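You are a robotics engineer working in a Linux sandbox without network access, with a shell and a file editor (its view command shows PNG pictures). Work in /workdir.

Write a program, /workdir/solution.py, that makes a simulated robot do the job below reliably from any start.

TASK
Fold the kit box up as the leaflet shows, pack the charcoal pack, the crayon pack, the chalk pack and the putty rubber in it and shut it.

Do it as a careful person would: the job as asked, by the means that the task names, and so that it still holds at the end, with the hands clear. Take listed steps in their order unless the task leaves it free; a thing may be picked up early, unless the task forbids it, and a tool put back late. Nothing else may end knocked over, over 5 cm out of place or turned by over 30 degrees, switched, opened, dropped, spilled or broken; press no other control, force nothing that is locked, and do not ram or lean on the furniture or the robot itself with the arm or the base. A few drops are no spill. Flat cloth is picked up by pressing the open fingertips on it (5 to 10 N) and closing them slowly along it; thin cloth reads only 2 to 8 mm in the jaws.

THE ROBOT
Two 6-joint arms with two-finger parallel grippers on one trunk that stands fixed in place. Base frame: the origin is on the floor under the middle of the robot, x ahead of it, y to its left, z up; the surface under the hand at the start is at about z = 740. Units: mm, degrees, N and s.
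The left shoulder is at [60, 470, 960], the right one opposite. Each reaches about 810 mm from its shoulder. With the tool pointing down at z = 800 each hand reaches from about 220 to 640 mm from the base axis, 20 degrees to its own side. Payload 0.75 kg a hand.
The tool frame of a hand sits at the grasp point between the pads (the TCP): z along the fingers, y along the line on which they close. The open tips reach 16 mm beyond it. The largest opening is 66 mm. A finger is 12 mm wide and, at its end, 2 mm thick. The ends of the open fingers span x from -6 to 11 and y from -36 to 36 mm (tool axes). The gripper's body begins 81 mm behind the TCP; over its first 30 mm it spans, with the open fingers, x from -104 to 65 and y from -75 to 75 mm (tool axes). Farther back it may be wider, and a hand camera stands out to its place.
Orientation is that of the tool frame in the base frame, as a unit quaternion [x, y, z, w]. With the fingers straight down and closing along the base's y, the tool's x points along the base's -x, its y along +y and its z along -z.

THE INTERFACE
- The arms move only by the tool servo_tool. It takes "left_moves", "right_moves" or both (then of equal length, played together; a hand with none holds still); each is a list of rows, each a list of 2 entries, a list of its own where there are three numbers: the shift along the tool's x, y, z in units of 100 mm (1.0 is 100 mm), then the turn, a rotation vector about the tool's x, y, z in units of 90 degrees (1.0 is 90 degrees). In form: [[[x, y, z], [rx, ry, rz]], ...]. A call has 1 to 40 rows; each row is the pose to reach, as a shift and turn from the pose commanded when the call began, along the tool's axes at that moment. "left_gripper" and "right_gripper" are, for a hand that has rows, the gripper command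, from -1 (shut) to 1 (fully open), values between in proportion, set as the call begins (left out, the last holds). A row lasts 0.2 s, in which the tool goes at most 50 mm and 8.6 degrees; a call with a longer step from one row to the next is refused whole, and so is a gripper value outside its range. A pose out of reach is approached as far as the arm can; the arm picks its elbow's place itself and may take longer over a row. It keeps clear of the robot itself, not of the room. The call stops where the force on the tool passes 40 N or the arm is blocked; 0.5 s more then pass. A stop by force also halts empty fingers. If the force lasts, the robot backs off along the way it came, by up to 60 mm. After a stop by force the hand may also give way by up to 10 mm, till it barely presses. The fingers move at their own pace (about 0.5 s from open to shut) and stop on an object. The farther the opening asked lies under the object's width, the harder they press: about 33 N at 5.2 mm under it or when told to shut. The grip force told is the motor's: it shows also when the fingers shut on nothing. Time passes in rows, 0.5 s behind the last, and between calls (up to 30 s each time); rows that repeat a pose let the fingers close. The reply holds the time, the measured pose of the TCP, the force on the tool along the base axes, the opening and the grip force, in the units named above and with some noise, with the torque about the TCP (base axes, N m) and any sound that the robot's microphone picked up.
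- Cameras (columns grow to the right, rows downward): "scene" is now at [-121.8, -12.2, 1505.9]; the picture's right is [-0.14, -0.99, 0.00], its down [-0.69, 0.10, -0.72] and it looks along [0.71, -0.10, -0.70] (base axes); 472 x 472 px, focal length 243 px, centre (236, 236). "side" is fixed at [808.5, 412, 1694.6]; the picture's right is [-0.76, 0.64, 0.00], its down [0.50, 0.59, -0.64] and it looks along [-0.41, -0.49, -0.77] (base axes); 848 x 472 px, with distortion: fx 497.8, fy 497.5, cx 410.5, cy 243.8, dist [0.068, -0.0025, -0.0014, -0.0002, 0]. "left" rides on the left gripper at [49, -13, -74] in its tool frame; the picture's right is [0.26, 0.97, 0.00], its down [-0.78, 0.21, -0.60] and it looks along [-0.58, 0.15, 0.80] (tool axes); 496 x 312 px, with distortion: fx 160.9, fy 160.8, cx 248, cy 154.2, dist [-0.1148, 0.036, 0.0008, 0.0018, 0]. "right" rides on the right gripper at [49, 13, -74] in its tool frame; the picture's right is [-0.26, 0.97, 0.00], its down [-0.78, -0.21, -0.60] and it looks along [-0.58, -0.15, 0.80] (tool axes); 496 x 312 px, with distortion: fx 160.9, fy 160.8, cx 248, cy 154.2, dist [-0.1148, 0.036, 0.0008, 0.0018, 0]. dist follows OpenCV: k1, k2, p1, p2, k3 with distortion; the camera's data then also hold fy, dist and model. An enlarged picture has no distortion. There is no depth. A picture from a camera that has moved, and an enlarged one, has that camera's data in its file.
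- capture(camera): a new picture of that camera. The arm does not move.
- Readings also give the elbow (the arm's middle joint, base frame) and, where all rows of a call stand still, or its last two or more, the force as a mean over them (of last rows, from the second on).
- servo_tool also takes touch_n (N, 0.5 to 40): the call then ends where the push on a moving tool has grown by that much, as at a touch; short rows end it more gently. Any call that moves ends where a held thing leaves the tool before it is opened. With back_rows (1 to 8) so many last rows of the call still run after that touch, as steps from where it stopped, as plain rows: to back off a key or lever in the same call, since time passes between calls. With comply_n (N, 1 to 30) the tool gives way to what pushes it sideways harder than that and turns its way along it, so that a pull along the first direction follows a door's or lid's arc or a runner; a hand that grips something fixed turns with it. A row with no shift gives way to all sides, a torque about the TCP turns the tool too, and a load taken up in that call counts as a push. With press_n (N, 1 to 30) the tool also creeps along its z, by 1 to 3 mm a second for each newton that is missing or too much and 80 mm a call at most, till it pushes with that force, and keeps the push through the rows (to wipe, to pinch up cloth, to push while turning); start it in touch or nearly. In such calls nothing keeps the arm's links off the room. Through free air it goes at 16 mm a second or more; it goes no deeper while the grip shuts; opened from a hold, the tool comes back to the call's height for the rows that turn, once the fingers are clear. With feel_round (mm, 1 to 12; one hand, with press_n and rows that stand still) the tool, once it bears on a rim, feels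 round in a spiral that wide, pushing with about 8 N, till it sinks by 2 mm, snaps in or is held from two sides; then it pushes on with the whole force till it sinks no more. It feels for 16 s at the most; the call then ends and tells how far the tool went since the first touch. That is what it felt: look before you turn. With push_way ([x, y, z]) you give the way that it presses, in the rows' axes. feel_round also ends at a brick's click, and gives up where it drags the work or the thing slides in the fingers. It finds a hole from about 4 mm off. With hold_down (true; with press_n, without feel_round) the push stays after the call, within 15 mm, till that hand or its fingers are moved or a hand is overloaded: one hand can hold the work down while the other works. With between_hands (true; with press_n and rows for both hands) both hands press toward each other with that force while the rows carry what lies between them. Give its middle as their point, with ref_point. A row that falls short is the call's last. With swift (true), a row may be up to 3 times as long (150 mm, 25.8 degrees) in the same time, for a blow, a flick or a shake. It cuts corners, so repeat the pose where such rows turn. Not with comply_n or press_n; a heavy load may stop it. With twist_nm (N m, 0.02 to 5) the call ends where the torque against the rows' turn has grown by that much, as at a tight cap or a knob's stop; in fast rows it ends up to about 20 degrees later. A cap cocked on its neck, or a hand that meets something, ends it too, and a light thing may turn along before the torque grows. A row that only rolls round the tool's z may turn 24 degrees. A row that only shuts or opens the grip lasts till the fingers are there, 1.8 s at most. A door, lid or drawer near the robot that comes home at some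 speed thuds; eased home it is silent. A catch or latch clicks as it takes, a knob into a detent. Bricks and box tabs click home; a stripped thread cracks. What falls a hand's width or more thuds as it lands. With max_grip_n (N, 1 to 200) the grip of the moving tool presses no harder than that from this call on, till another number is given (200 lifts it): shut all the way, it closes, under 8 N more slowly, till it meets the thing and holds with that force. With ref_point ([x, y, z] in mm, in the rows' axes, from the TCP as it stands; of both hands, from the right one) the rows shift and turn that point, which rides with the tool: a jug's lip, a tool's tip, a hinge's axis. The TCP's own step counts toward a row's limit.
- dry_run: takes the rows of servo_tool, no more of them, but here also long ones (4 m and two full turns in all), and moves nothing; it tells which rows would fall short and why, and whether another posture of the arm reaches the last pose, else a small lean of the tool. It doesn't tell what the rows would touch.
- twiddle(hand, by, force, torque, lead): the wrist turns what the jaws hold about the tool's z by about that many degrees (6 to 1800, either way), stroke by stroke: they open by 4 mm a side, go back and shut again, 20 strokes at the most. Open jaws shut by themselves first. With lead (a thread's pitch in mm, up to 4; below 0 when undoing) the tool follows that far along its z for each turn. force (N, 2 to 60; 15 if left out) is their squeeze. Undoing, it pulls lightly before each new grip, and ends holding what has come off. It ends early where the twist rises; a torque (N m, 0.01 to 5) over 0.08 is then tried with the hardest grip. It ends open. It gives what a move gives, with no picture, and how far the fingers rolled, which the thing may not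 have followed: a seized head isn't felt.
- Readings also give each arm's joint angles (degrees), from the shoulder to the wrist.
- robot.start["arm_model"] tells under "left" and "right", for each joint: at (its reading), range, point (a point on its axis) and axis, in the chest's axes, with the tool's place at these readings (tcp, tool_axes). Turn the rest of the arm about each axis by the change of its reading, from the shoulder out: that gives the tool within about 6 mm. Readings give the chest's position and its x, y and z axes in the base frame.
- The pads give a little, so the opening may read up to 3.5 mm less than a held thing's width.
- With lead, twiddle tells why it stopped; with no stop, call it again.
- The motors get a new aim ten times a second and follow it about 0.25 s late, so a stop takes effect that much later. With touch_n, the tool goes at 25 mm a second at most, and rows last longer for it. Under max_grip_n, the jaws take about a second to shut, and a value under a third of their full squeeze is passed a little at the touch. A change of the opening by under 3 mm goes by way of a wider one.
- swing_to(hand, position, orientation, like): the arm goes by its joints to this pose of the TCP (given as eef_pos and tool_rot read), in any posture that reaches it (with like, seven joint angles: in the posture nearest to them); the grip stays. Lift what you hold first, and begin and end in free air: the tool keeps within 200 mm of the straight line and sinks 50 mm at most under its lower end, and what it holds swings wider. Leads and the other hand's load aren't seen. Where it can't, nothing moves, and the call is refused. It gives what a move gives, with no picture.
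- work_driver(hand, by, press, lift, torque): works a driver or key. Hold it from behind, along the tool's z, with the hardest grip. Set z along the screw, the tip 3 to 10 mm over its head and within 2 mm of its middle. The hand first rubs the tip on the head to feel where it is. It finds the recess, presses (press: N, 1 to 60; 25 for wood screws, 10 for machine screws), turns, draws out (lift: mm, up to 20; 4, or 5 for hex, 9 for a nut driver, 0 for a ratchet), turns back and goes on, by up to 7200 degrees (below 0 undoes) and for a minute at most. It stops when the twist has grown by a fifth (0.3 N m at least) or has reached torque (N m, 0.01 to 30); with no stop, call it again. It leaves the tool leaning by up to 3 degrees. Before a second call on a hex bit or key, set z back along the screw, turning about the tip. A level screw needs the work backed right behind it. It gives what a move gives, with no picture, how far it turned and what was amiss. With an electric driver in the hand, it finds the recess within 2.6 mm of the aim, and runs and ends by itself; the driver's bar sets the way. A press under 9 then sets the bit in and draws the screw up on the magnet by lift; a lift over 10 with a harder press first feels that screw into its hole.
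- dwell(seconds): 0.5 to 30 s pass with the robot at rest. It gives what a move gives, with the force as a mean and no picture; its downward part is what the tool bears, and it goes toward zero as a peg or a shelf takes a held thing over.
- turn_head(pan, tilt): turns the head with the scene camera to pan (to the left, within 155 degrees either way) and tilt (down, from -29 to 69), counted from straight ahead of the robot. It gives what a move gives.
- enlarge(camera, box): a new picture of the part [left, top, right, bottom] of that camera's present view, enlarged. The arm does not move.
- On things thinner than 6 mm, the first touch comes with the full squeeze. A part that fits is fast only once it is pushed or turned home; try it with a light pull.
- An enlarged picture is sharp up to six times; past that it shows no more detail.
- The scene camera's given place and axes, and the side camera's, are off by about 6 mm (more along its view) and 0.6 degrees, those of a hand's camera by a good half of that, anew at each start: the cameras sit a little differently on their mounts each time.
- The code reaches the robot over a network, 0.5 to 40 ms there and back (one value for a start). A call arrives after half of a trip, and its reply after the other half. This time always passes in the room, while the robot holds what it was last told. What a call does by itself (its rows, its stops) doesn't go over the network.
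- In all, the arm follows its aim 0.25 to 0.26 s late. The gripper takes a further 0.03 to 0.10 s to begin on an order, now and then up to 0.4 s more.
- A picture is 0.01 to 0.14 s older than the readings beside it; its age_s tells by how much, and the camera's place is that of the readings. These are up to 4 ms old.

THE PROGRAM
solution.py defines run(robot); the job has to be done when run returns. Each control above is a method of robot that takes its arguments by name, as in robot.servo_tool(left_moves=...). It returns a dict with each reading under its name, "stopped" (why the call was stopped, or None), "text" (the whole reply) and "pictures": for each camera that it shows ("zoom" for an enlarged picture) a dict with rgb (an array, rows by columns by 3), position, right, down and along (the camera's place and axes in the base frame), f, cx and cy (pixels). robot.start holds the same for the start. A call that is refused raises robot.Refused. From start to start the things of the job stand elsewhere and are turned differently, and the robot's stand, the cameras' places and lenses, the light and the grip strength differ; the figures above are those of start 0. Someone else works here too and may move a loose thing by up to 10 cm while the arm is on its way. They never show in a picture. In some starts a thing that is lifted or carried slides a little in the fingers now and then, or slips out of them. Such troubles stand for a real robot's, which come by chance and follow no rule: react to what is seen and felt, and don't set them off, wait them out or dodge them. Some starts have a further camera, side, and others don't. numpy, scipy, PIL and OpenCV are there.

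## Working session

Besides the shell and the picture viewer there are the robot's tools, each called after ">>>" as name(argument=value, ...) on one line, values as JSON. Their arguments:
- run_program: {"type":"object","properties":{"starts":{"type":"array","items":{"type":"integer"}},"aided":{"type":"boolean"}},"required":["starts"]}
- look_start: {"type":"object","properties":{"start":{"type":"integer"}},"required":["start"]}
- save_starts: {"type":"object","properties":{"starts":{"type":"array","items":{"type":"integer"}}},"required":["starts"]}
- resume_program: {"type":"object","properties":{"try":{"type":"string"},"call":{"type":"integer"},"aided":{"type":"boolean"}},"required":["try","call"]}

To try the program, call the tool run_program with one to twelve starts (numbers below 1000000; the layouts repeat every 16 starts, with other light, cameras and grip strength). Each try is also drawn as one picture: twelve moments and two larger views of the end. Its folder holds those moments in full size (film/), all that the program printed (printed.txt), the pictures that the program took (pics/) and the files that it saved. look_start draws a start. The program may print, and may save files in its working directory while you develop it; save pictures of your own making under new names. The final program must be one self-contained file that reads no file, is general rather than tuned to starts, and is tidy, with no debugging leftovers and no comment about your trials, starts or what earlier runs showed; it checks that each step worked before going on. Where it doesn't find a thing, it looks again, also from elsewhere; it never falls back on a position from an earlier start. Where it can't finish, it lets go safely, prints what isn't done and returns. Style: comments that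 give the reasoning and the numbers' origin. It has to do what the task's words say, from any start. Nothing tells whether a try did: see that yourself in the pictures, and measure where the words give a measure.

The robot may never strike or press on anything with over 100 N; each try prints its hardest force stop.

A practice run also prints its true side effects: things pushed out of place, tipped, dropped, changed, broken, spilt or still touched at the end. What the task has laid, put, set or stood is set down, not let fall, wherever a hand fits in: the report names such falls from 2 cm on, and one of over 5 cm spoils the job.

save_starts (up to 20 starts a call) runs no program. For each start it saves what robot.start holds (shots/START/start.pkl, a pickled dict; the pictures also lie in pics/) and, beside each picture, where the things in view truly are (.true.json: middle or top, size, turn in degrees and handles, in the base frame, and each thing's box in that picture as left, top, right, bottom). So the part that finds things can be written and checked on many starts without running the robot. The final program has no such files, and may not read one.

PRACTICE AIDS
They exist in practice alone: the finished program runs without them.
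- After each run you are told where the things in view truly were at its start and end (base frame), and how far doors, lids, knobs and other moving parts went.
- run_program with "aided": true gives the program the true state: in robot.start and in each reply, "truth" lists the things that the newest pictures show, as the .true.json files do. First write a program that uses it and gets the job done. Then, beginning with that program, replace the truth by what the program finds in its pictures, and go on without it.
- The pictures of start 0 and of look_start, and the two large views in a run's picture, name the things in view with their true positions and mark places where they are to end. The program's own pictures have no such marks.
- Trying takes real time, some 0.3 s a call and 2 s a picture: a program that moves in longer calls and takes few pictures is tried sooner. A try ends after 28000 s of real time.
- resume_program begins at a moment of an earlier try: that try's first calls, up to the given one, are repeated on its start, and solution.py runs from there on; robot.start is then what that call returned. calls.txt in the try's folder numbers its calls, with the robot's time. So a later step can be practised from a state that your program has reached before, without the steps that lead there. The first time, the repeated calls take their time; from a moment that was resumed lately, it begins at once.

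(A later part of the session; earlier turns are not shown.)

>>> run_program(starts=[418,419,420,422,424,425,426,427,428,429,431,432], aided=true)

```text
start 418: the program ran to its end; ended at 1745 s after 915 calls; force stops 1, the hardest at 40 N; side effects: none; picture: runs/077_start418/film.png
truly, at the start (base frame, mm): kit box middle [378.0, 162.0, 741.0], turned 173.0 degrees; charcoal pack middle [260.0, 472.0, 749.0], turned -53.0 degrees; kit box inside top [377.0, 161.0, 743.0], turned 173.0 degrees; crayon pack middle [495.0, 479.0, 748.0], turned 158.0 degrees; chalk pack middle [435.0, -280.0, 750.0], turned 89.0 degrees; putty rubber middle [557.0, -20.0, 749.0], turned 165.0 degrees; kit box right back ear middle [239.0, 52.0, 741.0], turned to 0.0 degrees (shut 90.0, open 0.0); kit box back wall middle [361.0, 35.0, 741.0], turned to -0.0 degrees (shut 90.0, open 0.0); kit box right lid wing middle [232.0, -76.0, 741.0], turned to 0.0 degrees (shut 90.0, open 0.0); kit box lid middle [345.0, -87.0, 741.0], turned to 0.0 degrees (shut 90.0, open 0.0); kit box right side middle [255.0, 178.0, 741.0], turned to 0.0 degrees (shut 90.0, open 0.0); kit box front wall middle [394.0, 290.0, 741.0], turned to -0.0 degrees (shut 90.0, open 0.0); kit box wall top middle [398.0, 319.0, 741.0], turned to -0.0 degrees (shut 90.0, open 0.0); kit box right front ear middle [272.0, 305.0, 741.0], turned to -0.0 degrees (shut 90.0, open 0.0); kit box inner wall middle [402.0, 348.0, 741.0], turned to 0.0 degrees (shut 90.0, open 0.0); kit box left back ear middle [483.0, 20.0, 741.0], turned to 0.0 degrees (shut 90.0, open 0.0)
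truly, at the end (base frame, mm): kit box middle [404.0, 31.0, 741.0], turned -179.0 degrees; charcoal pack middle [400.0, 82.0, 752.0], turned 179.0 degrees; kit box inside top [404.0, 29.0, 743.0], turned -179.0 degrees; crayon pack middle [375.0, 22.0, 751.0], turned 1.0 degrees; chalk pack middle [367.0, -40.0, 753.0], turned -1.0 degrees; putty rubber middle [447.0, -40.0, 752.0], turned -89.0 degrees
truly, parts that move: kit box right back ear turns from 90 (shut) to 0 (open) degrees: 0 at the start, -69.9 to 147.5 on the way, 89.5 at the end; kit box back wall turns from 90 (shut) to 0 (open) degrees: -0 at the start, -1 to 90.5 on the way, 87.6 at the end; kit box right lid wing turns from 90 (shut) to 0 (open) degrees: 0 at the start, 0 to 160.1 on the way, 94.5 at the end; kit box lid turns from 90 (shut) to 0 (open) degrees: 0 at the start, -3.1 to 91.2 on the way, 91.1 at the end; kit box right side turns from 90 (shut) to 0 (open) degrees: 0 at the start, 0 to 158.3 on the way, 90.8 at the end; kit box front wall turns from 90 (shut) to 0 (open) degrees: -0 at the start, -1.2 to 90.5 on the way, 89.5 at the end; kit box wall top turns from 90 (shut) to 0 (open) degrees: -0 at the start, -1.4 to 97.5 on the way, 89.7 at the end; kit box right front ear turns from 90 (shut) to 0 (open) degrees: -0 at the start, -70 to 153.9 on the way, 89.6 at the end

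start 419: the program ran to its end; ended at 1717 s after 895 calls; force stops 0; side effects: none; picture: runs/077_start419/film.png
truly, at the start (base frame, mm): kit box middle [463.0, 29.0, 741.0], turned 12.0 degrees; charcoal pack middle [487.0, 541.0, 749.0], turned -103.0 degrees; kit box inside top [463.0, 31.0, 743.0], turned 12.0 degrees; crayon pack middle [621.0, 513.0, 748.0], turned 96.0 degrees; chalk pack middle [477.0, -360.0, 750.0], turned 108.0 degrees; putty rubber middle [284.0, -278.0, 749.0], turned 82.0 degrees; kit box lid middle [411.0, 275.0, 741.0], turned to 0.0 degrees (shut 90.0, open 0.0); kit box back wall middle [436.0, 155.0, 741.0], turned to -0.0 degrees (shut 90.0, open 0.0); kit box right lid wing middle [521.0, 302.0, 741.0], turned to 0.0 degrees (shut 90.0, open 0.0); kit box left lid wing middle [299.0, 255.0, 741.0], turned to 0.0 degrees (shut 90.0, open 0.0); kit box lid flap middle [386.0, 391.0, 741.0], turned to 0.0 degrees (shut 90.0, open 0.0); kit box left side middle [343.0, 4.0, 741.0], turned to 0.0 degrees (shut 90.0, open 0.0); kit box right back ear middle [557.0, 180.0, 741.0], turned to 0.0 degrees (shut 90.0, open 0.0); kit box left back ear middle [316.0, 128.0, 741.0], turned to 0.0 degrees (shut 90.0, open 0.0); kit box left front ear middle [369.0, -121.0, 741.0], turned to -0.0 degrees (shut 90.0, open 0.0); kit box front wall middle [490.0, -96.0, 741.0], turned to -0.0 degrees (shut 90.0, open 0.0)
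truly, at the end (base frame, mm): kit box middle [413.0, -39.0, 741.0], turned -1.0 degrees; charcoal pack middle [411.0, 38.0, 752.0], turned 179.0 degrees; kit box inside top [413.0, -38.0, 743.0], turned -1.0 degrees; crayon pack middle [383.0, -19.0, 751.0], turned -3.0 degrees; putty rubber middle [448.0, -79.0, 752.0], turned 89.0 degrees
truly, parts that move: kit box lid turns from 90 (shut) to 0 (open) degrees: 0 at the start, -3.2 to 91.1 on the way, 90.6 at the end; kit box back wall turns from 90 (shut) to 0 (open) degrees: -0 at the start, -0.3 to 90.5 on the way, 87.5 at the end; kit box right lid wing turns from 90 (shut) to 0 (open) degrees: 0 at the start, 0 to 172 on the way, 101.9 at the end; kit box left lid wing turns from 90 (shut) to 0 (open) degrees: 0 at the start, 0 to 163.5 on the way, 96.2 at the end; kit box lid flap turns from 90 (shut) to 0 (open) degrees: 0 at the start, 0 to 135.1 on the way, 88.8 at the end; kit box left side turns from 90 (shut) to 0 (open) degrees: 0 at the start, 0 to 158.2 on the way, 89.9 at the end; kit box right back ear turns from 90 (shut) to 0 (open) degrees: 0 at the start, -69.6 to 146.4 on the way, 89.4 at the end; kit box left back ear turns from 90 (shut) to 0 (open) degrees: 0 at the start, -69.1 to 151.4 on the way, 89.5 at the end

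start 420: the program ran to its end; ended at 1962 s after 1022 calls; force stops 0; side effects: none; picture: runs/077_start420/film.png
truly, at the start (base frame, mm): kit box middle [412.0, 35.0, 741.0], turned -165.0 degrees; charcoal pack middle [512.0, 430.0, 749.0], turned -65.0 degrees; kit box inside top [413.0, 33.0, 743.0], turned -165.0 degrees; crayon pack middle [650.0, 365.0, 748.0], turned 138.0 degrees; chalk pack middle [631.0, -557.0, 750.0], turned 45.0 degrees; putty rubber middle [500.0, -499.0, 749.0], turned 42.0 degrees; kit box right lid wing middle [371.0, -241.0, 741.0], turned to 0.0 degrees (shut 90.0, open 0.0); kit box front wall middle [378.0, 158.0, 741.0], turned to -0.0 degrees (shut 90.0, open 0.0); kit box wall top middle [370.0, 187.0, 741.0], turned to -0.0 degrees (shut 90.0, open 0.0); kit box right back ear middle [328.0, -121.0, 741.0], turned to 0.0 degrees (shut 90.0, open 0.0); kit box right front ear middle [260.0, 125.0, 741.0], turned to -0.0 degrees (shut 90.0, open 0.0); kit box inner wall middle [362.0, 215.0, 741.0], turned to 0.0 degrees (shut 90.0, open 0.0); kit box lid middle [479.0, -207.0, 741.0], turned to 0.0 degrees (shut 90.0, open 0.0); kit box back wall middle [447.0, -89.0, 741.0], turned to -0.0 degrees (shut 90.0, open 0.0); kit box right side middle [294.0, 2.0, 741.0], turned to 0.0 degrees (shut 90.0, open 0.0); kit box lid flap middle [511.0, -322.0, 741.0], turned to 0.0 degrees (shut 90.0, open 0.0)
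truly, at the end (base frame, mm): kit box middle [418.0, 37.0, 741.0], turned 179.0 degrees; charcoal pack middle [420.0, 84.0, 752.0], turned 176.0 degrees; kit box inside top [418.0, 36.0, 743.0], turned 179.0 degrees; crayon pack middle [393.0, 30.0, 751.0], turned 179.0 degrees; chalk pack middle [376.0, -33.0, 753.0], turned -179.0 degrees; putty rubber middle [455.0, -30.0, 752.0], turned 89.0 degrees
truly, parts that move: kit box right lid wing turns from 90 (shut) to 0 (open) degrees: 0 at the start, 0 to 166.3 on the way, 96.3 at the end; kit box front wall turns from 90 (shut) to 0 (open) degrees: -0 at the start, -1 to 90.9 on the way, 89.5 at the end; kit box wall top turns from 90 (shut) to 0 (open) degrees: -0 at the start, -0.4 to 98 on the way, 89.5 at the end; kit box right back ear turns from 90 (shut) to 0 (open) degrees: 0 at the start, -39 to 153.5 on the way, 89.7 at the end; kit box right front ear turns from 90 (shut) to 0 (open) degrees: -0 at the start, -39.1 to 151 on the way, 89.6 at the end; kit box inner wall turns from 90 (shut) to 0 (open) degrees: 0 at the start, 0 to 112 on the way, 89.7 at the end; kit box lid turns from 90 (shut) to 0 (open) degrees: 0 at the start, -3.1 to 91.2 on the way, 91 at the end; kit box back wall turns from 90 (shut) to 0 (open) degrees: -0 at the start, -0.3 to 90.5 on the way, 87.6 at the end

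start 422: the program ran to its end; ended at 1708 s after 879 calls; force stops 1, the hardest at 40 N; side effects: none; picture: runs/077_start422/film.png
truly, at the start (base frame, mm): kit box middle [377.0, 61.0, 741.0], turned 176.0 degrees; charcoal pack middle [265.0, 505.0, 749.0], turned 141.0 degrees; kit box inside top [377.0, 59.0, 743.0], turned 176.0 degrees; crayon pack middle [601.0, 362.0, 748.0], turned -72.0 degrees; chalk pack middle [523.0, -374.0, 750.0], turned -121.0 degrees; putty rubber middle [437.0, -391.0, 749.0], turned -117.0 degrees; kit box right back ear middle [247.0, -59.0, 741.0], turned to 0.0 degrees (shut 90.0, open 0.0); kit box back wall middle [369.0, -67.0, 741.0], turned to -0.0 degrees (shut 90.0, open 0.0); kit box right lid wing middle [249.0, -187.0, 741.0], turned to 0.0 degrees (shut 90.0, open 0.0); kit box right side middle [254.0, 68.0, 741.0], turned to 0.0 degrees (shut 90.0, open 0.0); kit box lid middle [362.0, -190.0, 741.0], turned to 0.0 degrees (shut 90.0, open 0.0); kit box right front ear middle [262.0, 196.0, 741.0], turned to -0.0 degrees (shut 90.0, open 0.0); kit box front wall middle [385.0, 189.0, 741.0], turned to -0.0 degrees (shut 90.0, open 0.0); kit box wall top middle [387.0, 219.0, 741.0], turned to -0.0 degrees (shut 90.0, open 0.0); kit box inner wall middle [389.0, 248.0, 741.0], turned to 0.0 degrees (shut 90.0, open 0.0); kit box left back ear middle [492.0, -74.0, 741.0], turned to 0.0 degrees (shut 90.0, open 0.0)
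truly, at the end (base frame, mm): kit box middle [415.0, 38.0, 741.0], turned 180.0 degrees; charcoal pack middle [415.0, 85.0, 752.0], turned 179.0 degrees; kit box inside top [415.0, 37.0, 743.0], turned 180.0 degrees; crayon pack middle [385.0, 27.0, 751.0], turned 179.0 degrees; chalk pack middle [380.0, -31.0, 753.0], turned 179.0 degrees; putty rubber middle [456.0, -31.0, 752.0], turned -90.0 degrees
truly, parts that move: kit box right back ear turns from 90 (shut) to 0 (open) degrees: 0 at the start, -27.9 to 147.5 on the way, 89.5 at the end; kit box back wall turns from 90 (shut) to 0 (open) degrees: -0 at the start, -0.4 to 90.5 on the way, 87.6 at the end; kit box right lid wing turns from 90 (shut) to 0 (open) degrees: 0 at the start, 0 to 172 on the way, 102.7 at the end; kit box right side turns from 90 (shut) to 0 (open) degrees: 0 at the start, 0 to 146.9 on the way, 89.9 at the end; kit box lid turns from 90 (shut) to 0 (open) degrees: 0 at the start, -3.1 to 91.3 on the way, 91.2 at the end; kit box right front ear turns from 90 (shut) to 0 (open) degrees: -0 at the start, -27.9 to 151.4 on the way, 89.6 at the end; kit box front wall turns from 90 (shut) to 0 (open) degrees: -0 at the start, -0.4 to 90.8 on the way, 89.5 at the end; kit box wall top turns from 90 (shut) to 0 (open) degrees: -0 at the start, -0.6 to 97.7 on the way, 90 at the end

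start 424: the program ran to its end; ended at 2107 s after 1105 calls; force stops 2, the hardest at 40 N; side effects: none; picture: runs/077_start424/film.png
truly, at the start (base frame, mm): kit box middle [393.0, 0.0, 741.0], turned -160.0 degrees; charcoal pack middle [400.0, 347.0, 749.0], turned 90.0 degrees; kit box inside top [394.0, -2.0, 743.0], turned -160.0 degrees; crayon pack middle [542.0, 307.0, 748.0], turned 141.0 degrees; chalk pack middle [425.0, -513.0, 750.0], turned 53.0 degrees; putty rubber middle [280.0, -447.0, 749.0], turned 94.0 degrees; kit box right back ear middle [323.0, -163.0, 741.0], turned to 0.0 degrees (shut 90.0, open 0.0); kit box right lid wing middle [377.0, -279.0, 741.0], turned to 0.0 degrees (shut 90.0, open 0.0); kit box front wall middle [348.0, 120.0, 741.0], turned to -0.0 degrees (shut 90.0, open 0.0); kit box wall top middle [338.0, 148.0, 741.0], turned to -0.0 degrees (shut 90.0, open 0.0); kit box inner wall middle [328.0, 175.0, 741.0], turned to 0.0 degrees (shut 90.0, open 0.0); kit box back wall middle [438.0, -120.0, 741.0], turned to -0.0 degrees (shut 90.0, open 0.0); kit box lid middle [481.0, -236.0, 741.0], turned to 0.0 degrees (shut 90.0, open 0.0); kit box right front ear middle [233.0, 76.0, 741.0], turned to -0.0 degrees (shut 90.0, open 0.0); kit box left front ear middle [464.0, 162.0, 741.0], turned to -0.0 degrees (shut 90.0, open 0.0); kit box right side middle [278.0, -43.0, 741.0], turned to 0.0 degrees (shut 90.0, open 0.0)
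truly, at the end (base frame, mm): kit box middle [411.0, 73.0, 741.0], turned 179.0 degrees; charcoal pack middle [416.0, 132.0, 752.0], turned -12.0 degrees; kit box inside top [411.0, 72.0, 743.0], turned 179.0 degrees; crayon pack middle [383.0, 91.0, 751.0], turned -15.0 degrees; chalk pack middle [364.0, 47.0, 753.0], turned 165.0 degrees; putty rubber middle [465.0, 46.0, 752.0], turned 112.0 degrees
truly, parts that move: kit box right back ear turns from 90 (shut) to 0 (open) degrees: 0 at the start, -50.1 to 171.9 on the way, 103.3 at the end; kit box right lid wing turns from 90 (shut) to 0 (open) degrees: 0 at the start, 0 to 157.9 on the way, 93.5 at the end; kit box front wall turns from 90 (shut) to 0 (open) degrees: -0 at the start, -0.2 to 90.9 on the way, 89.5 at the end; kit box wall top turns from 90 (shut) to 0 (open) degrees: -0 at the start, -0 to 98.3 on the way, 81.8 at the end; kit box inner wall turns from 90 (shut) to 0 (open) degrees: 0 at the start, 0 to 111.1 on the way, 97.3 at the end; kit box back wall turns from 90 (shut) to 0 (open) degrees: -0 at the start, -1.5 to 25.2 on the way, 11.7 at the end; kit box lid turns from 90 (shut) to 0 (open) degrees: 0 at the start, -0.2 to 125.6 on the way, 74.7 at the end; kit box right front ear turns from 90 (shut) to 0 (open) degrees: -0 at the start, -50.1 to 148.5 on the way, 89.6 at the end

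start 425: the program ran to its end; ended at 2085 s after 1112 calls; force stops 1, the hardest at 40 N; side effects: none; picture: runs/077_start425/film.png
truly, at the start (base frame, mm): kit box middle [380.0, -148.0, 741.0], turned 170.0 degrees; charcoal pack middle [292.0, 291.0, 749.0], turned 125.0 degrees; kit box inside top [379.0, -149.0, 743.0], turned 170.0 degrees; crayon pack middle [406.0, 206.0, 748.0], turned 108.0 degrees; chalk pack middle [541.0, -398.0, 750.0], turned 122.0 degrees; putty rubber middle [538.0, -517.0, 749.0], turned 169.0 degrees; kit box back wall middle [356.0, -274.0, 741.0], turned to -0.0 degrees (shut 90.0, open 0.0); kit box lid middle [334.0, -395.0, 741.0], turned to 0.0 degrees (shut 90.0, open 0.0); kit box right back ear middle [236.0, -251.0, 741.0], turned to 0.0 degrees (shut 90.0, open 0.0); kit box right lid wing middle [222.0, -378.0, 741.0], turned to 0.0 degrees (shut 90.0, open 0.0); kit box left back ear middle [477.0, -295.0, 741.0], turned to 0.0 degrees (shut 90.0, open 0.0); kit box right front ear middle [282.0, 0.0, 741.0], turned to -0.0 degrees (shut 90.0, open 0.0); kit box left lid wing middle [444.0, -419.0, 741.0], turned to 0.0 degrees (shut 90.0, open 0.0); kit box inner wall middle [414.0, 37.0, 741.0], turned to 0.0 degrees (shut 90.0, open 0.0); kit box wall top middle [408.0, 8.0, 741.0], turned to -0.0 degrees (shut 90.0, open 0.0); kit box lid flap middle [312.0, -511.0, 741.0], turned to 0.0 degrees (shut 90.0, open 0.0)
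truly, at the end (base frame, mm): kit box middle [407.0, 28.0, 741.0], turned 180.0 degrees; charcoal pack middle [407.0, 75.0, 752.0], turned 178.0 degrees; crayon pack middle [380.0, 17.0, 751.0], turned -1.0 degrees; chalk pack middle [369.0, -46.0, 753.0], turned -180.0 degrees; putty rubber middle [449.0, -46.0, 752.0], turned -90.0 degrees
truly, parts that move: kit box back wall turns from 90 (shut) to 0 (open) degrees: -0 at the start, -0.8 to 90.5 on the way, 87.5 at the end; kit box lid turns from 90 (shut) to 0 (open) degrees: 0 at the start, -3.2 to 90.8 on the way, 90.1 at the end; kit box right back ear turns from 90 (shut) to 0 (open) degrees: 0 at the start, -70.2 to 150.7 on the way, 89.5 at the end; kit box right lid wing turns from 90 (shut) to 0 (open) degrees: 0 at the start, 0 to 160.2 on the way, 94.7 at the end; kit box left back ear turns from 90 (shut) to 0 (open) degrees: 0 at the start, -73.6 to 146.8 on the way, 89.4 at the end; kit box right front ear turns from 90 (shut) to 0 (open) degrees: -0 at the start, -70.2 to 148.1 on the way, 89.6 at the end; kit box left lid wing turns from 90 (shut) to 0 (open) degrees: 0 at the start, 0 to 168.3 on the way, 98.9 at the end; kit box inner wall turns from 90 (shut) to 0 (open) degrees: 0 at the start, 0 to 111.2 on the way, 90.9 at the end

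start 426: the program ran to its end; ended at 1598 s after 835 calls; force stops 1, the hardest at 40 N; side effects: none; picture: runs/077_start426/film.png
truly, at the start (base frame, mm): kit box middle [420.0, 89.0, 741.0], turned 162.0 degrees; charcoal pack middle [320.0, 415.0, 749.0], turned 95.0 degrees; kit box inside top [420.0, 88.0, 743.0], turned 162.0 degrees; crayon pack middle [468.0, 417.0, 748.0], turned 105.0 degrees; chalk pack middle [437.0, -373.0, 750.0], turned -15.0 degrees; putty rubber middle [661.0, -302.0, 749.0], turned 65.0 degrees; kit box back wall middle [382.0, -33.0, 741.0], turned to -0.0 degrees (shut 90.0, open 0.0); kit box lid middle [345.0, -150.0, 741.0], turned to 0.0 degrees (shut 90.0, open 0.0); kit box right back ear middle [265.0, 5.0, 741.0], turned to 0.0 degrees (shut 90.0, open 0.0); kit box right lid wing middle [236.0, -120.0, 741.0], turned to 0.0 degrees (shut 90.0, open 0.0); kit box left back ear middle [499.0, -69.0, 741.0], turned to 0.0 degrees (shut 90.0, open 0.0); kit box left lid wing middle [451.0, -188.0, 741.0], turned to 0.0 degrees (shut 90.0, open 0.0); kit box inner wall middle [477.0, 268.0, 741.0], turned to -0.0 degrees (shut 90.0, open 0.0); kit box wall top middle [468.0, 240.0, 741.0], turned to -0.0 degrees (shut 90.0, open 0.0); kit box front wall middle [459.0, 212.0, 741.0], turned to -0.0 degrees (shut 90.0, open 0.0); kit box lid flap middle [309.0, -263.0, 741.0], turned to 0.0 degrees (shut 90.0, open 0.0)
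truly, at the end (base frame, mm): kit box middle [433.0, 62.0, 741.0], turned 180.0 degrees; charcoal pack middle [367.0, 482.0, 749.0], turned 90.0 degrees; kit box inside top [433.0, 60.0, 743.0], turned 180.0 degrees; crayon pack middle [480.0, 442.0, 748.0], turned 0.0 degrees; chalk pack middle [445.0, -440.0, 750.0], turned 0.0 degrees; putty rubber middle [661.0, -302.0, 749.0], turned 65.0 degrees; kit box lid flap middle [432.0, -290.0, 763.0], turned to 78.5 degrees (shut 90.0, open 0.0)
truly, parts that move: kit box back wall turns from 90 (shut) to 0 (open) degrees: -0 at the start, -0.3 to 0.4 on the way, 0 at the end; kit box lid turns from 90 (shut) to 0 (open) degrees: 0 at the start, -0.1 to 0.1 on the way, -0 at the end; kit box right back ear turns from 90 (shut) to 0 (open) degrees: 0 at the start, -52.6 to 150.6 on the way, 85 at the end; kit box right lid wing turns from 90 (shut) to 0 (open) degrees: 0 at the start, 0 to 9 on the way, 8.4 at the end; kit box left back ear turns from 90 (shut) to 0 (open) degrees: 0 at the start, -72.2 to 146 on the way, 85.5 at the end; kit box left lid wing turns from 90 (shut) to 0 (open) degrees: 0 at the start, 0 to 170.4 on the way, 100.7 at the end; kit box inner wall turns from 90 (shut) to 0 (open) degrees: -0 at the start, -0 to 111.5 on the way, 91 at the end; kit box wall top turns from 90 (shut) to 0 (open) degrees: -0 at the start, -0.8 to 97.5 on the way, 88.2 at the end

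start 427: the program ran to its end; ended at 1690 s after 863 calls; force stops 0; side effects: none; picture: runs/077_start427/film.png
truly, at the start (base frame, mm): kit box middle [368.0, 75.0, 741.0], turned 173.0 degrees; charcoal pack middle [419.0, 408.0, 749.0], turned -75.0 degrees; kit box inside top [367.0, 73.0, 743.0], turned 173.0 degrees; crayon pack middle [590.0, 366.0, 748.0], turned 27.0 degrees; chalk pack middle [543.0, -333.0, 750.0], turned -97.0 degrees; putty rubber middle [280.0, -412.0, 749.0], turned 144.0 degrees; kit box front wall middle [383.0, 202.0, 741.0], turned to -0.0 degrees (shut 90.0, open 0.0); kit box back wall middle [353.0, -53.0, 741.0], turned to -0.0 degrees (shut 90.0, open 0.0); kit box lid middle [338.0, -175.0, 741.0], turned to 0.0 degrees (shut 90.0, open 0.0); kit box wall top middle [386.0, 232.0, 741.0], turned to -0.0 degrees (shut 90.0, open 0.0); kit box inner wall middle [390.0, 261.0, 741.0], turned to -0.0 degrees (shut 90.0, open 0.0); kit box left front ear middle [505.0, 187.0, 741.0], turned to -0.0 degrees (shut 90.0, open 0.0); kit box right back ear middle [231.0, -38.0, 741.0], turned to 0.0 degrees (shut 90.0, open 0.0); kit box right lid wing middle [226.0, -165.0, 741.0], turned to 0.0 degrees (shut 90.0, open 0.0); kit box right front ear middle [260.0, 216.0, 741.0], turned to -0.0 degrees (shut 90.0, open 0.0); kit box left back ear middle [475.0, -66.0, 741.0], turned to 0.0 degrees (shut 90.0, open 0.0)
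truly, at the end (base frame, mm): kit box middle [409.0, 30.0, 741.0], turned -179.0 degrees; charcoal pack middle [406.0, 79.0, 752.0], turned -180.0 degrees; kit box inside top [409.0, 28.0, 743.0], turned -179.0 degrees; crayon pack middle [381.0, 21.0, 751.0], turned 1.0 degrees; chalk pack middle [373.0, -41.0, 753.0], turned 180.0 degrees; putty rubber middle [451.0, -39.0, 752.0], turned 91.0 degrees
truly, parts that move: kit box front wall turns from 90 (shut) to 0 (open) degrees: -0 at the start, -0.9 to 90.5 on the way, 89.5 at the end; kit box back wall turns from 90 (shut) to 0 (open) degrees: -0 at the start, -1.1 to 90.5 on the way, 87.6 at the end; kit box lid turns from 90 (shut) to 0 (open) degrees: 0 at the start, -3.1 to 91.2 on the way, 91 at the end; kit box wall top turns from 90 (shut) to 0 (open) degrees: -0 at the start, -0 to 98 on the way, 88.6 at the end; kit box inner wall turns from 90 (shut) to 0 (open) degrees: -0 at the start, -0.2 to 110.9 on the way, 90.6 at the end; kit box left front ear turns from 90 (shut) to 0 (open) degrees: -0 at the start, -60.4 to 148.3 on the way, 89.6 at the end; kit box right back ear turns from 90 (shut) to 0 (open) degrees: 0 at the start, -68.1 to 148.4 on the way, 89.4 at the end; kit box right lid wing turns from 90 (shut) to 0 (open) degrees: 0 at the start, 0 to 160.5 on the way, 95 at the end

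start 428: the program ran to its end; ended at 1602 s after 815 calls; force stops 0; side effects: none; picture: runs/077_start428/film.png
truly, at the start (base frame, mm): kit box middle [316.0, 138.0, 741.0], turned -172.0 degrees; charcoal pack middle [310.0, 456.0, 749.0], turned 72.0 degrees; kit box inside top [316.0, 136.0, 743.0], turned -172.0 degrees; crayon pack middle [545.0, 149.0, 748.0], turned -88.0 degrees; chalk pack middle [290.0, -330.0, 750.0], turned 137.0 degrees; putty rubber middle [321.0, -476.0, 749.0], turned 137.0 degrees; kit box left front ear middle [421.0, 281.0, 741.0], turned to -0.0 degrees (shut 90.0, open 0.0); kit box lid middle [349.0, -111.0, 741.0], turned to 0.0 degrees (shut 90.0, open 0.0); kit box left side middle [438.0, 154.0, 741.0], turned to 0.0 degrees (shut 90.0, open 0.0); kit box front wall middle [299.0, 265.0, 741.0], turned to -0.0 degrees (shut 90.0, open 0.0); kit box right lid wing middle [238.0, -130.0, 741.0], turned to 0.0 degrees (shut 90.0, open 0.0); kit box wall top middle [295.0, 295.0, 741.0], turned to -0.0 degrees (shut 90.0, open 0.0); kit box lid flap middle [365.0, -229.0, 741.0], turned to 0.0 degrees (shut 90.0, open 0.0); kit box back wall middle [333.0, 11.0, 741.0], turned to -0.0 degrees (shut 90.0, open 0.0); kit box inner wall middle [291.0, 324.0, 741.0], turned to 0.0 degrees (shut 90.0, open 0.0); kit box left lid wing middle [462.0, -100.0, 741.0], turned to 0.0 degrees (shut 90.0, open 0.0)
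truly, at the end (base frame, mm): kit box middle [407.0, 31.0, 741.0], turned 178.0 degrees; charcoal pack middle [409.0, 80.0, 752.0], turned -5.0 degrees; kit box inside top [407.0, 30.0, 743.0], turned 178.0 degrees; chalk pack middle [366.0, -38.0, 753.0], turned 177.0 degrees; putty rubber middle [445.0, -40.0, 752.0], turned 87.0 degrees
truly, parts that move: kit box left front ear turns from 90 (shut) to 0 (open) degrees: -0 at the start, -72.2 to 150.9 on the way, 89.6 at the end; kit box lid turns from 90 (shut) to 0 (open) degrees: 0 at the start, -3.2 to 91.5 on the way, 90.7 at the end; kit box left side turns from 90 (shut) to 0 (open) degrees: 0 at the start, 0 to 159 on the way, 89.5 at the end; kit box front wall turns from 90 (shut) to 0 (open) degrees: -0 at the start, -1.4 to 91.1 on the way, 89.5 at the end; kit box right lid wing turns from 90 (shut) to 0 (open) degrees: 0 at the start, 0 to 172 on the way, 98.5 at the end; kit box wall top turns from 90 (shut) to 0 (open) degrees: -0 at the start, -0 to 98.1 on the way, 90.3 at the end; kit box lid flap turns from 90 (shut) to 0 (open) degrees: 0 at the start, 0 to 133.8 on the way, 88.7 at the end; kit box back wall turns from 90 (shut) to 0 (open) degrees: -0 at the start, -0.9 to 90.5 on the way, 87.5 at the end

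start 429: the program ran to its end; ended at 1634 s after 844 calls; force stops 0; side effects: none; picture: runs/077_start429/film.png
truly, at the start (base frame, mm): kit box middle [373.0, -8.0, 741.0], turned -167.0 degrees; charcoal pack middle [252.0, 289.0, 749.0], turned 139.0 degrees; kit box inside top [374.0, -10.0, 743.0], turned -167.0 degrees; crayon pack middle [540.0, 289.0, 748.0], turned -119.0 degrees; chalk pack middle [427.0, -540.0, 750.0], turned 140.0 degrees; putty rubber middle [222.0, -330.0, 749.0], turned -21.0 degrees; kit box front wall middle [344.0, 117.0, 741.0], turned to -0.0 degrees (shut 90.0, open 0.0); kit box left front ear middle [464.0, 144.0, 741.0], turned to -0.0 degrees (shut 90.0, open 0.0); kit box wall top middle [337.0, 146.0, 741.0], turned to -0.0 degrees (shut 90.0, open 0.0); kit box inner wall middle [330.0, 175.0, 741.0], turned to 0.0 degrees (shut 90.0, open 0.0); kit box left side middle [493.0, 20.0, 741.0], turned to 0.0 degrees (shut 90.0, open 0.0); kit box back wall middle [403.0, -133.0, 741.0], turned to -0.0 degrees (shut 90.0, open 0.0); kit box lid middle [431.0, -252.0, 741.0], turned to 0.0 degrees (shut 90.0, open 0.0); kit box right front ear middle [224.0, 88.0, 741.0], turned to -0.0 degrees (shut 90.0, open 0.0); kit box right back ear middle [283.0, -160.0, 741.0], turned to 0.0 degrees (shut 90.0, open 0.0); kit box right lid wing middle [322.0, -282.0, 741.0], turned to 0.0 degrees (shut 90.0, open 0.0)
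truly, at the end (base frame, mm): kit box middle [403.0, 34.0, 741.0], turned -180.0 degrees; charcoal pack middle [400.0, 83.0, 752.0], turned 180.0 degrees; kit box inside top [403.0, 32.0, 743.0], turned -180.0 degrees; crayon pack middle [375.0, 26.0, 751.0], turned -179.0 degrees; chalk pack middle [367.0, -35.0, 753.0], turned 180.0 degrees; putty rubber middle [444.0, -34.0, 752.0], turned -90.0 degrees
truly, parts that move: kit box front wall turns from 90 (shut) to 0 (open) degrees: -0 at the start, -0.2 to 90.5 on the way, 89.5 at the end; kit box left front ear turns from 90 (shut) to 0 (open) degrees: -0 at the start, -73.2 to 147.4 on the way, 89.6 at the end; kit box wall top turns from 90 (shut) to 0 (open) degrees: -0 at the start, -0.8 to 97.9 on the way, 90 at the end; kit box inner wall turns from 90 (shut) to 0 (open) degrees: 0 at the start, 0 to 110.6 on the way, 89.2 at the end; kit box left side turns from 90 (shut) to 0 (open) degrees: 0 at the start, 0 to 159.4 on the way, 89.8 at the end; kit box back wall turns from 90 (shut) to 0 (open) degrees: -0 at the start, -0.5 to 90.5 on the way, 87.6 at the end; kit box lid turns from 90 (shut) to 0 (open) degrees: 0 at the start, -3 to 91.1 on the way, 90.9 at the end; kit box right front ear turns from 90 (shut) to 0 (open) degrees: -0 at the start, -65.9 to 151.6 on the way, 89.6 at the end

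start 431: the program ran to its end; ended at 1757 s after 877 calls; force stops 0; side effects: none; picture: runs/077_start431/film.png
truly, at the start (base frame, mm): kit box middle [326.0, 1.0, 741.0], turned -157.0 degrees; charcoal pack middle [565.0, 436.0, 749.0], turned 178.0 degrees; kit box inside top [327.0, 0.0, 743.0], turned -157.0 degrees; crayon pack middle [408.0, 352.0, 748.0], turned -4.0 degrees; chalk pack middle [343.0, -496.0, 750.0], turned -168.0 degrees; putty rubber middle [572.0, -407.0, 749.0], turned 71.0 degrees; kit box lid middle [425.0, -230.0, 741.0], turned to 0.0 degrees (shut 90.0, open 0.0); kit box back wall middle [377.0, -117.0, 741.0], turned to -0.0 degrees (shut 90.0, open 0.0); kit box right lid wing middle [322.0, -278.0, 741.0], turned to 0.0 degrees (shut 90.0, open 0.0); kit box right back ear middle [263.0, -164.0, 741.0], turned to 0.0 degrees (shut 90.0, open 0.0); kit box left lid wing middle [530.0, -189.0, 741.0], turned to 0.0 degrees (shut 90.0, open 0.0); kit box lid flap middle [471.0, -339.0, 741.0], turned to 0.0 degrees (shut 90.0, open 0.0); kit box left back ear middle [489.0, -68.0, 741.0], turned to 0.0 degrees (shut 90.0, open 0.0); kit box front wall middle [276.0, 119.0, 741.0], turned to -0.0 degrees (shut 90.0, open 0.0); kit box wall top middle [265.0, 147.0, 741.0], turned to -0.0 degrees (shut 90.0, open 0.0); kit box right side middle [213.0, -47.0, 741.0], turned to 0.0 degrees (shut 90.0, open 0.0)
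truly, at the end (base frame, mm): kit box middle [412.0, 33.0, 741.0], turned 178.0 degrees; charcoal pack middle [413.0, 87.0, 752.0], turned 178.0 degrees; kit box inside top [412.0, 32.0, 743.0], turned 178.0 degrees; crayon pack middle [387.0, 26.0, 751.0], turned -2.0 degrees; chalk pack middle [371.0, -37.0, 753.0], turned 177.0 degrees; putty rubber middle [451.0, -38.0, 752.0], turned 89.0 degrees
truly, parts that move: kit box lid turns from 90 (shut) to 0 (open) degrees: 0 at the start, -3.1 to 91.5 on the way, 90.9 at the end; kit box back wall turns from 90 (shut) to 0 (open) degrees: -0 at the start, -0.4 to 90.5 on the way, 87.5 at the end; kit box right lid wing turns from 90 (shut) to 0 (open) degrees: 0 at the start, 0 to 172 on the way, 95.6 at the end; kit box right back ear turns from 90 (shut) to 0 (open) degrees: 0 at the start, -61.9 to 149.5 on the way, 89.5 at the end; kit box left lid wing turns from 90 (shut) to 0 (open) degrees: 0 at the start, 0 to 172 on the way, 101.5 at the end; kit box lid flap turns from 90 (shut) to 0 (open) degrees: 0 at the start, 0 to 135 on the way, 88.6 at the end; kit box left back ear turns from 90 (shut) to 0 (open) degrees: 0 at the start, -71 to 146.4 on the way, 89.5 at the end; kit box front wall turns from 90 (shut) to 0 (open) degrees: -0 at the start, -0.3 to 90.5 on the way, 89.5 at the end

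start 432: the program ran to its end; ended at 2127 s after 1104 calls; force stops 2, the hardest at 40 N; side effects: none; picture: runs/077_start432/film.png
truly, at the start (base frame, mm): kit box middle [452.0, -152.0, 741.0], turned -159.0 degrees; charcoal pack middle [364.0, 345.0, 749.0], turned 132.0 degrees; kit box inside top [452.0, -153.0, 743.0], turned -159.0 degrees; crayon pack middle [479.0, 149.0, 748.0], turned 43.0 degrees; chalk pack middle [350.0, -506.0, 750.0], turned 50.0 degrees; putty rubber middle [405.0, -616.0, 749.0], turned -128.0 degrees; kit box right back ear middle [381.0, -314.0, 741.0], turned to 0.0 degrees (shut 90.0, open 0.0); kit box back wall middle [497.0, -272.0, 741.0], turned to -0.0 degrees (shut 90.0, open 0.0); kit box right side middle [336.0, -195.0, 741.0], turned to 0.0 degrees (shut 90.0, open 0.0); kit box right lid wing middle [435.0, -430.0, 741.0], turned to 0.0 degrees (shut 90.0, open 0.0); kit box lid middle [540.0, -387.0, 741.0], turned to 0.0 degrees (shut 90.0, open 0.0); kit box inner wall middle [386.0, 24.0, 741.0], turned to 0.0 degrees (shut 90.0, open 0.0); kit box right front ear middle [292.0, -76.0, 741.0], turned to -0.0 degrees (shut 90.0, open 0.0); kit box wall top middle [396.0, -4.0, 741.0], turned to -0.0 degrees (shut 90.0, open 0.0); kit box left back ear middle [612.0, -228.0, 741.0], turned to 0.0 degrees (shut 90.0, open 0.0); kit box front wall middle [407.0, -32.0, 741.0], turned to -0.0 degrees (shut 90.0, open 0.0)
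truly, at the end (base frame, mm): kit box middle [437.0, 46.0, 741.0], turned -168.0 degrees; charcoal pack middle [428.0, 94.0, 752.0], turned -170.0 degrees; kit box inside top [437.0, 44.0, 743.0], turned -168.0 degrees; crayon pack middle [409.0, 40.0, 751.0], turned 12.0 degrees; chalk pack middle [409.0, -10.0, 753.0], turned -168.0 degrees; putty rubber middle [488.0, 8.0, 752.0], turned -73.0 degrees
truly, parts that move: kit box right back ear turns from 90 (shut) to 0 (open) degrees: 0 at the start, -58 to 150.7 on the way, 88.6 at the end; kit box back wall turns from 90 (shut) to 0 (open) degrees: -0 at the start, -0.5 to 90.5 on the way, 58 at the end; kit box right side turns from 90 (shut) to 0 (open) degrees: 0 at the start, 0 to 154.6 on the way, 91.4 at the end; kit box right lid wing turns from 90 (shut) to 0 (open) degrees: 0 at the start, 0 to 172 on the way, 102.7 at the end; kit box lid turns from 90 (shut) to 0 (open) degrees: 0 at the start, -3.2 to 84.3 on the way, 55.8 at the end; kit box inner wall turns from 90 (shut) to 0 (open) degrees: 0 at the start, -0.7 to 111.3 on the way, 89.6 at the end; kit box right front ear turns from 90 (shut) to 0 (open) degrees: -0 at the start, -58 to 151.8 on the way, 89.6 at the end; kit box wall top turns from 90 (shut) to 0 (open) degrees: -0 at the start, -0.4 to 97.6 on the way, 89.7 at the end
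```

```bash
cd /workdir; ls; ls src tools runs | head -120; wc -l src/*.py; cat tools/tr.sh
```

```text
__pycache__
log.pkl
old
pics
runs
shots
solution.py
src
start0
states.pkl
tools
views.pkl
runs:
002_start0
003_start13
004_start13
005_start13
006_start13
006_start4
007_start4
008_start4
009_start4
010_start4
011_start13
012_start13
013_start2
014_start13
014_start4
015_start4
016_start4
017_start4
018_start4
019_start4
020_start4
022_start4
023_start4
024_start4
025_start4
026_start4
027_start4
028_start4
029_start4
030_start4
031_start4
032_start4
033_start4
034_start4
035_start4
036_start4
037_start20
037_start36
037_start4
038_start36
039_start36
040_start36
041_start4
042_start4
043_start4
044_start4
045_start4
046_start4
047_start4
048_start4
049_start4
050_start4
051_start4
052_start4
053_start4
054_start4
055_start4
056_start4
057_start4
058_start4
059_start4
060_start4
061_start4
062_start4
063_start4
064_start4
065_start4
066_start4
067_start4
068_start4
069_start4
070_start4
071_start4
072_start400
072_start401
072_start403
072_start405
072_start406
072_start407
072_start413
072_start414
073_start400
074_start400
075_start400
076_start400
077_start418
077_start419
077_start420
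077_start422
077_start424
077_start425
077_start426
077_start427
077_start428
077_start429
077_start431
077_start432

src:
a_geom.py
b_card.py
c2_find.py
c_see.py
d2_look.py
d_move.py
e_job.py
f_fold.py
g_lid.py
h_packs.py
i_job.py

tools:
build.sh
common.py
dev.py
drawfit.py
e1.py
e10.py
e2.py
   162 src/a_geom.py
   163 src/b_card.py
   128 src/c2_find.py
   291 src/c_see.py
   152 src/d2_look.py
   263 src/d_move.py
   167 src/e_job.py
   372 src/f_fold.py
   124 src/g_lid.py
   185 src/h_packs.py
   288 src/i_job.py
  2295 total
#!/bin/bash
# short trace of a run: tr.sh NNN [tail lines] [start]
f=$(ls /workdir/runs/$1_start${3:-*}/trace.txt | head -1)
sed 's/front ear/fe/g; s/back ear/be/g; s/side/s/g; s/  */ /g; s/\[ /[/g; s/\.0\b//g; s/ true / T/; s/ tilt 0//' $f | grep -v '^ *File\|^ *~\|^ *\^' | tail -${2:-60} | cut -c1-${W:-210}
```

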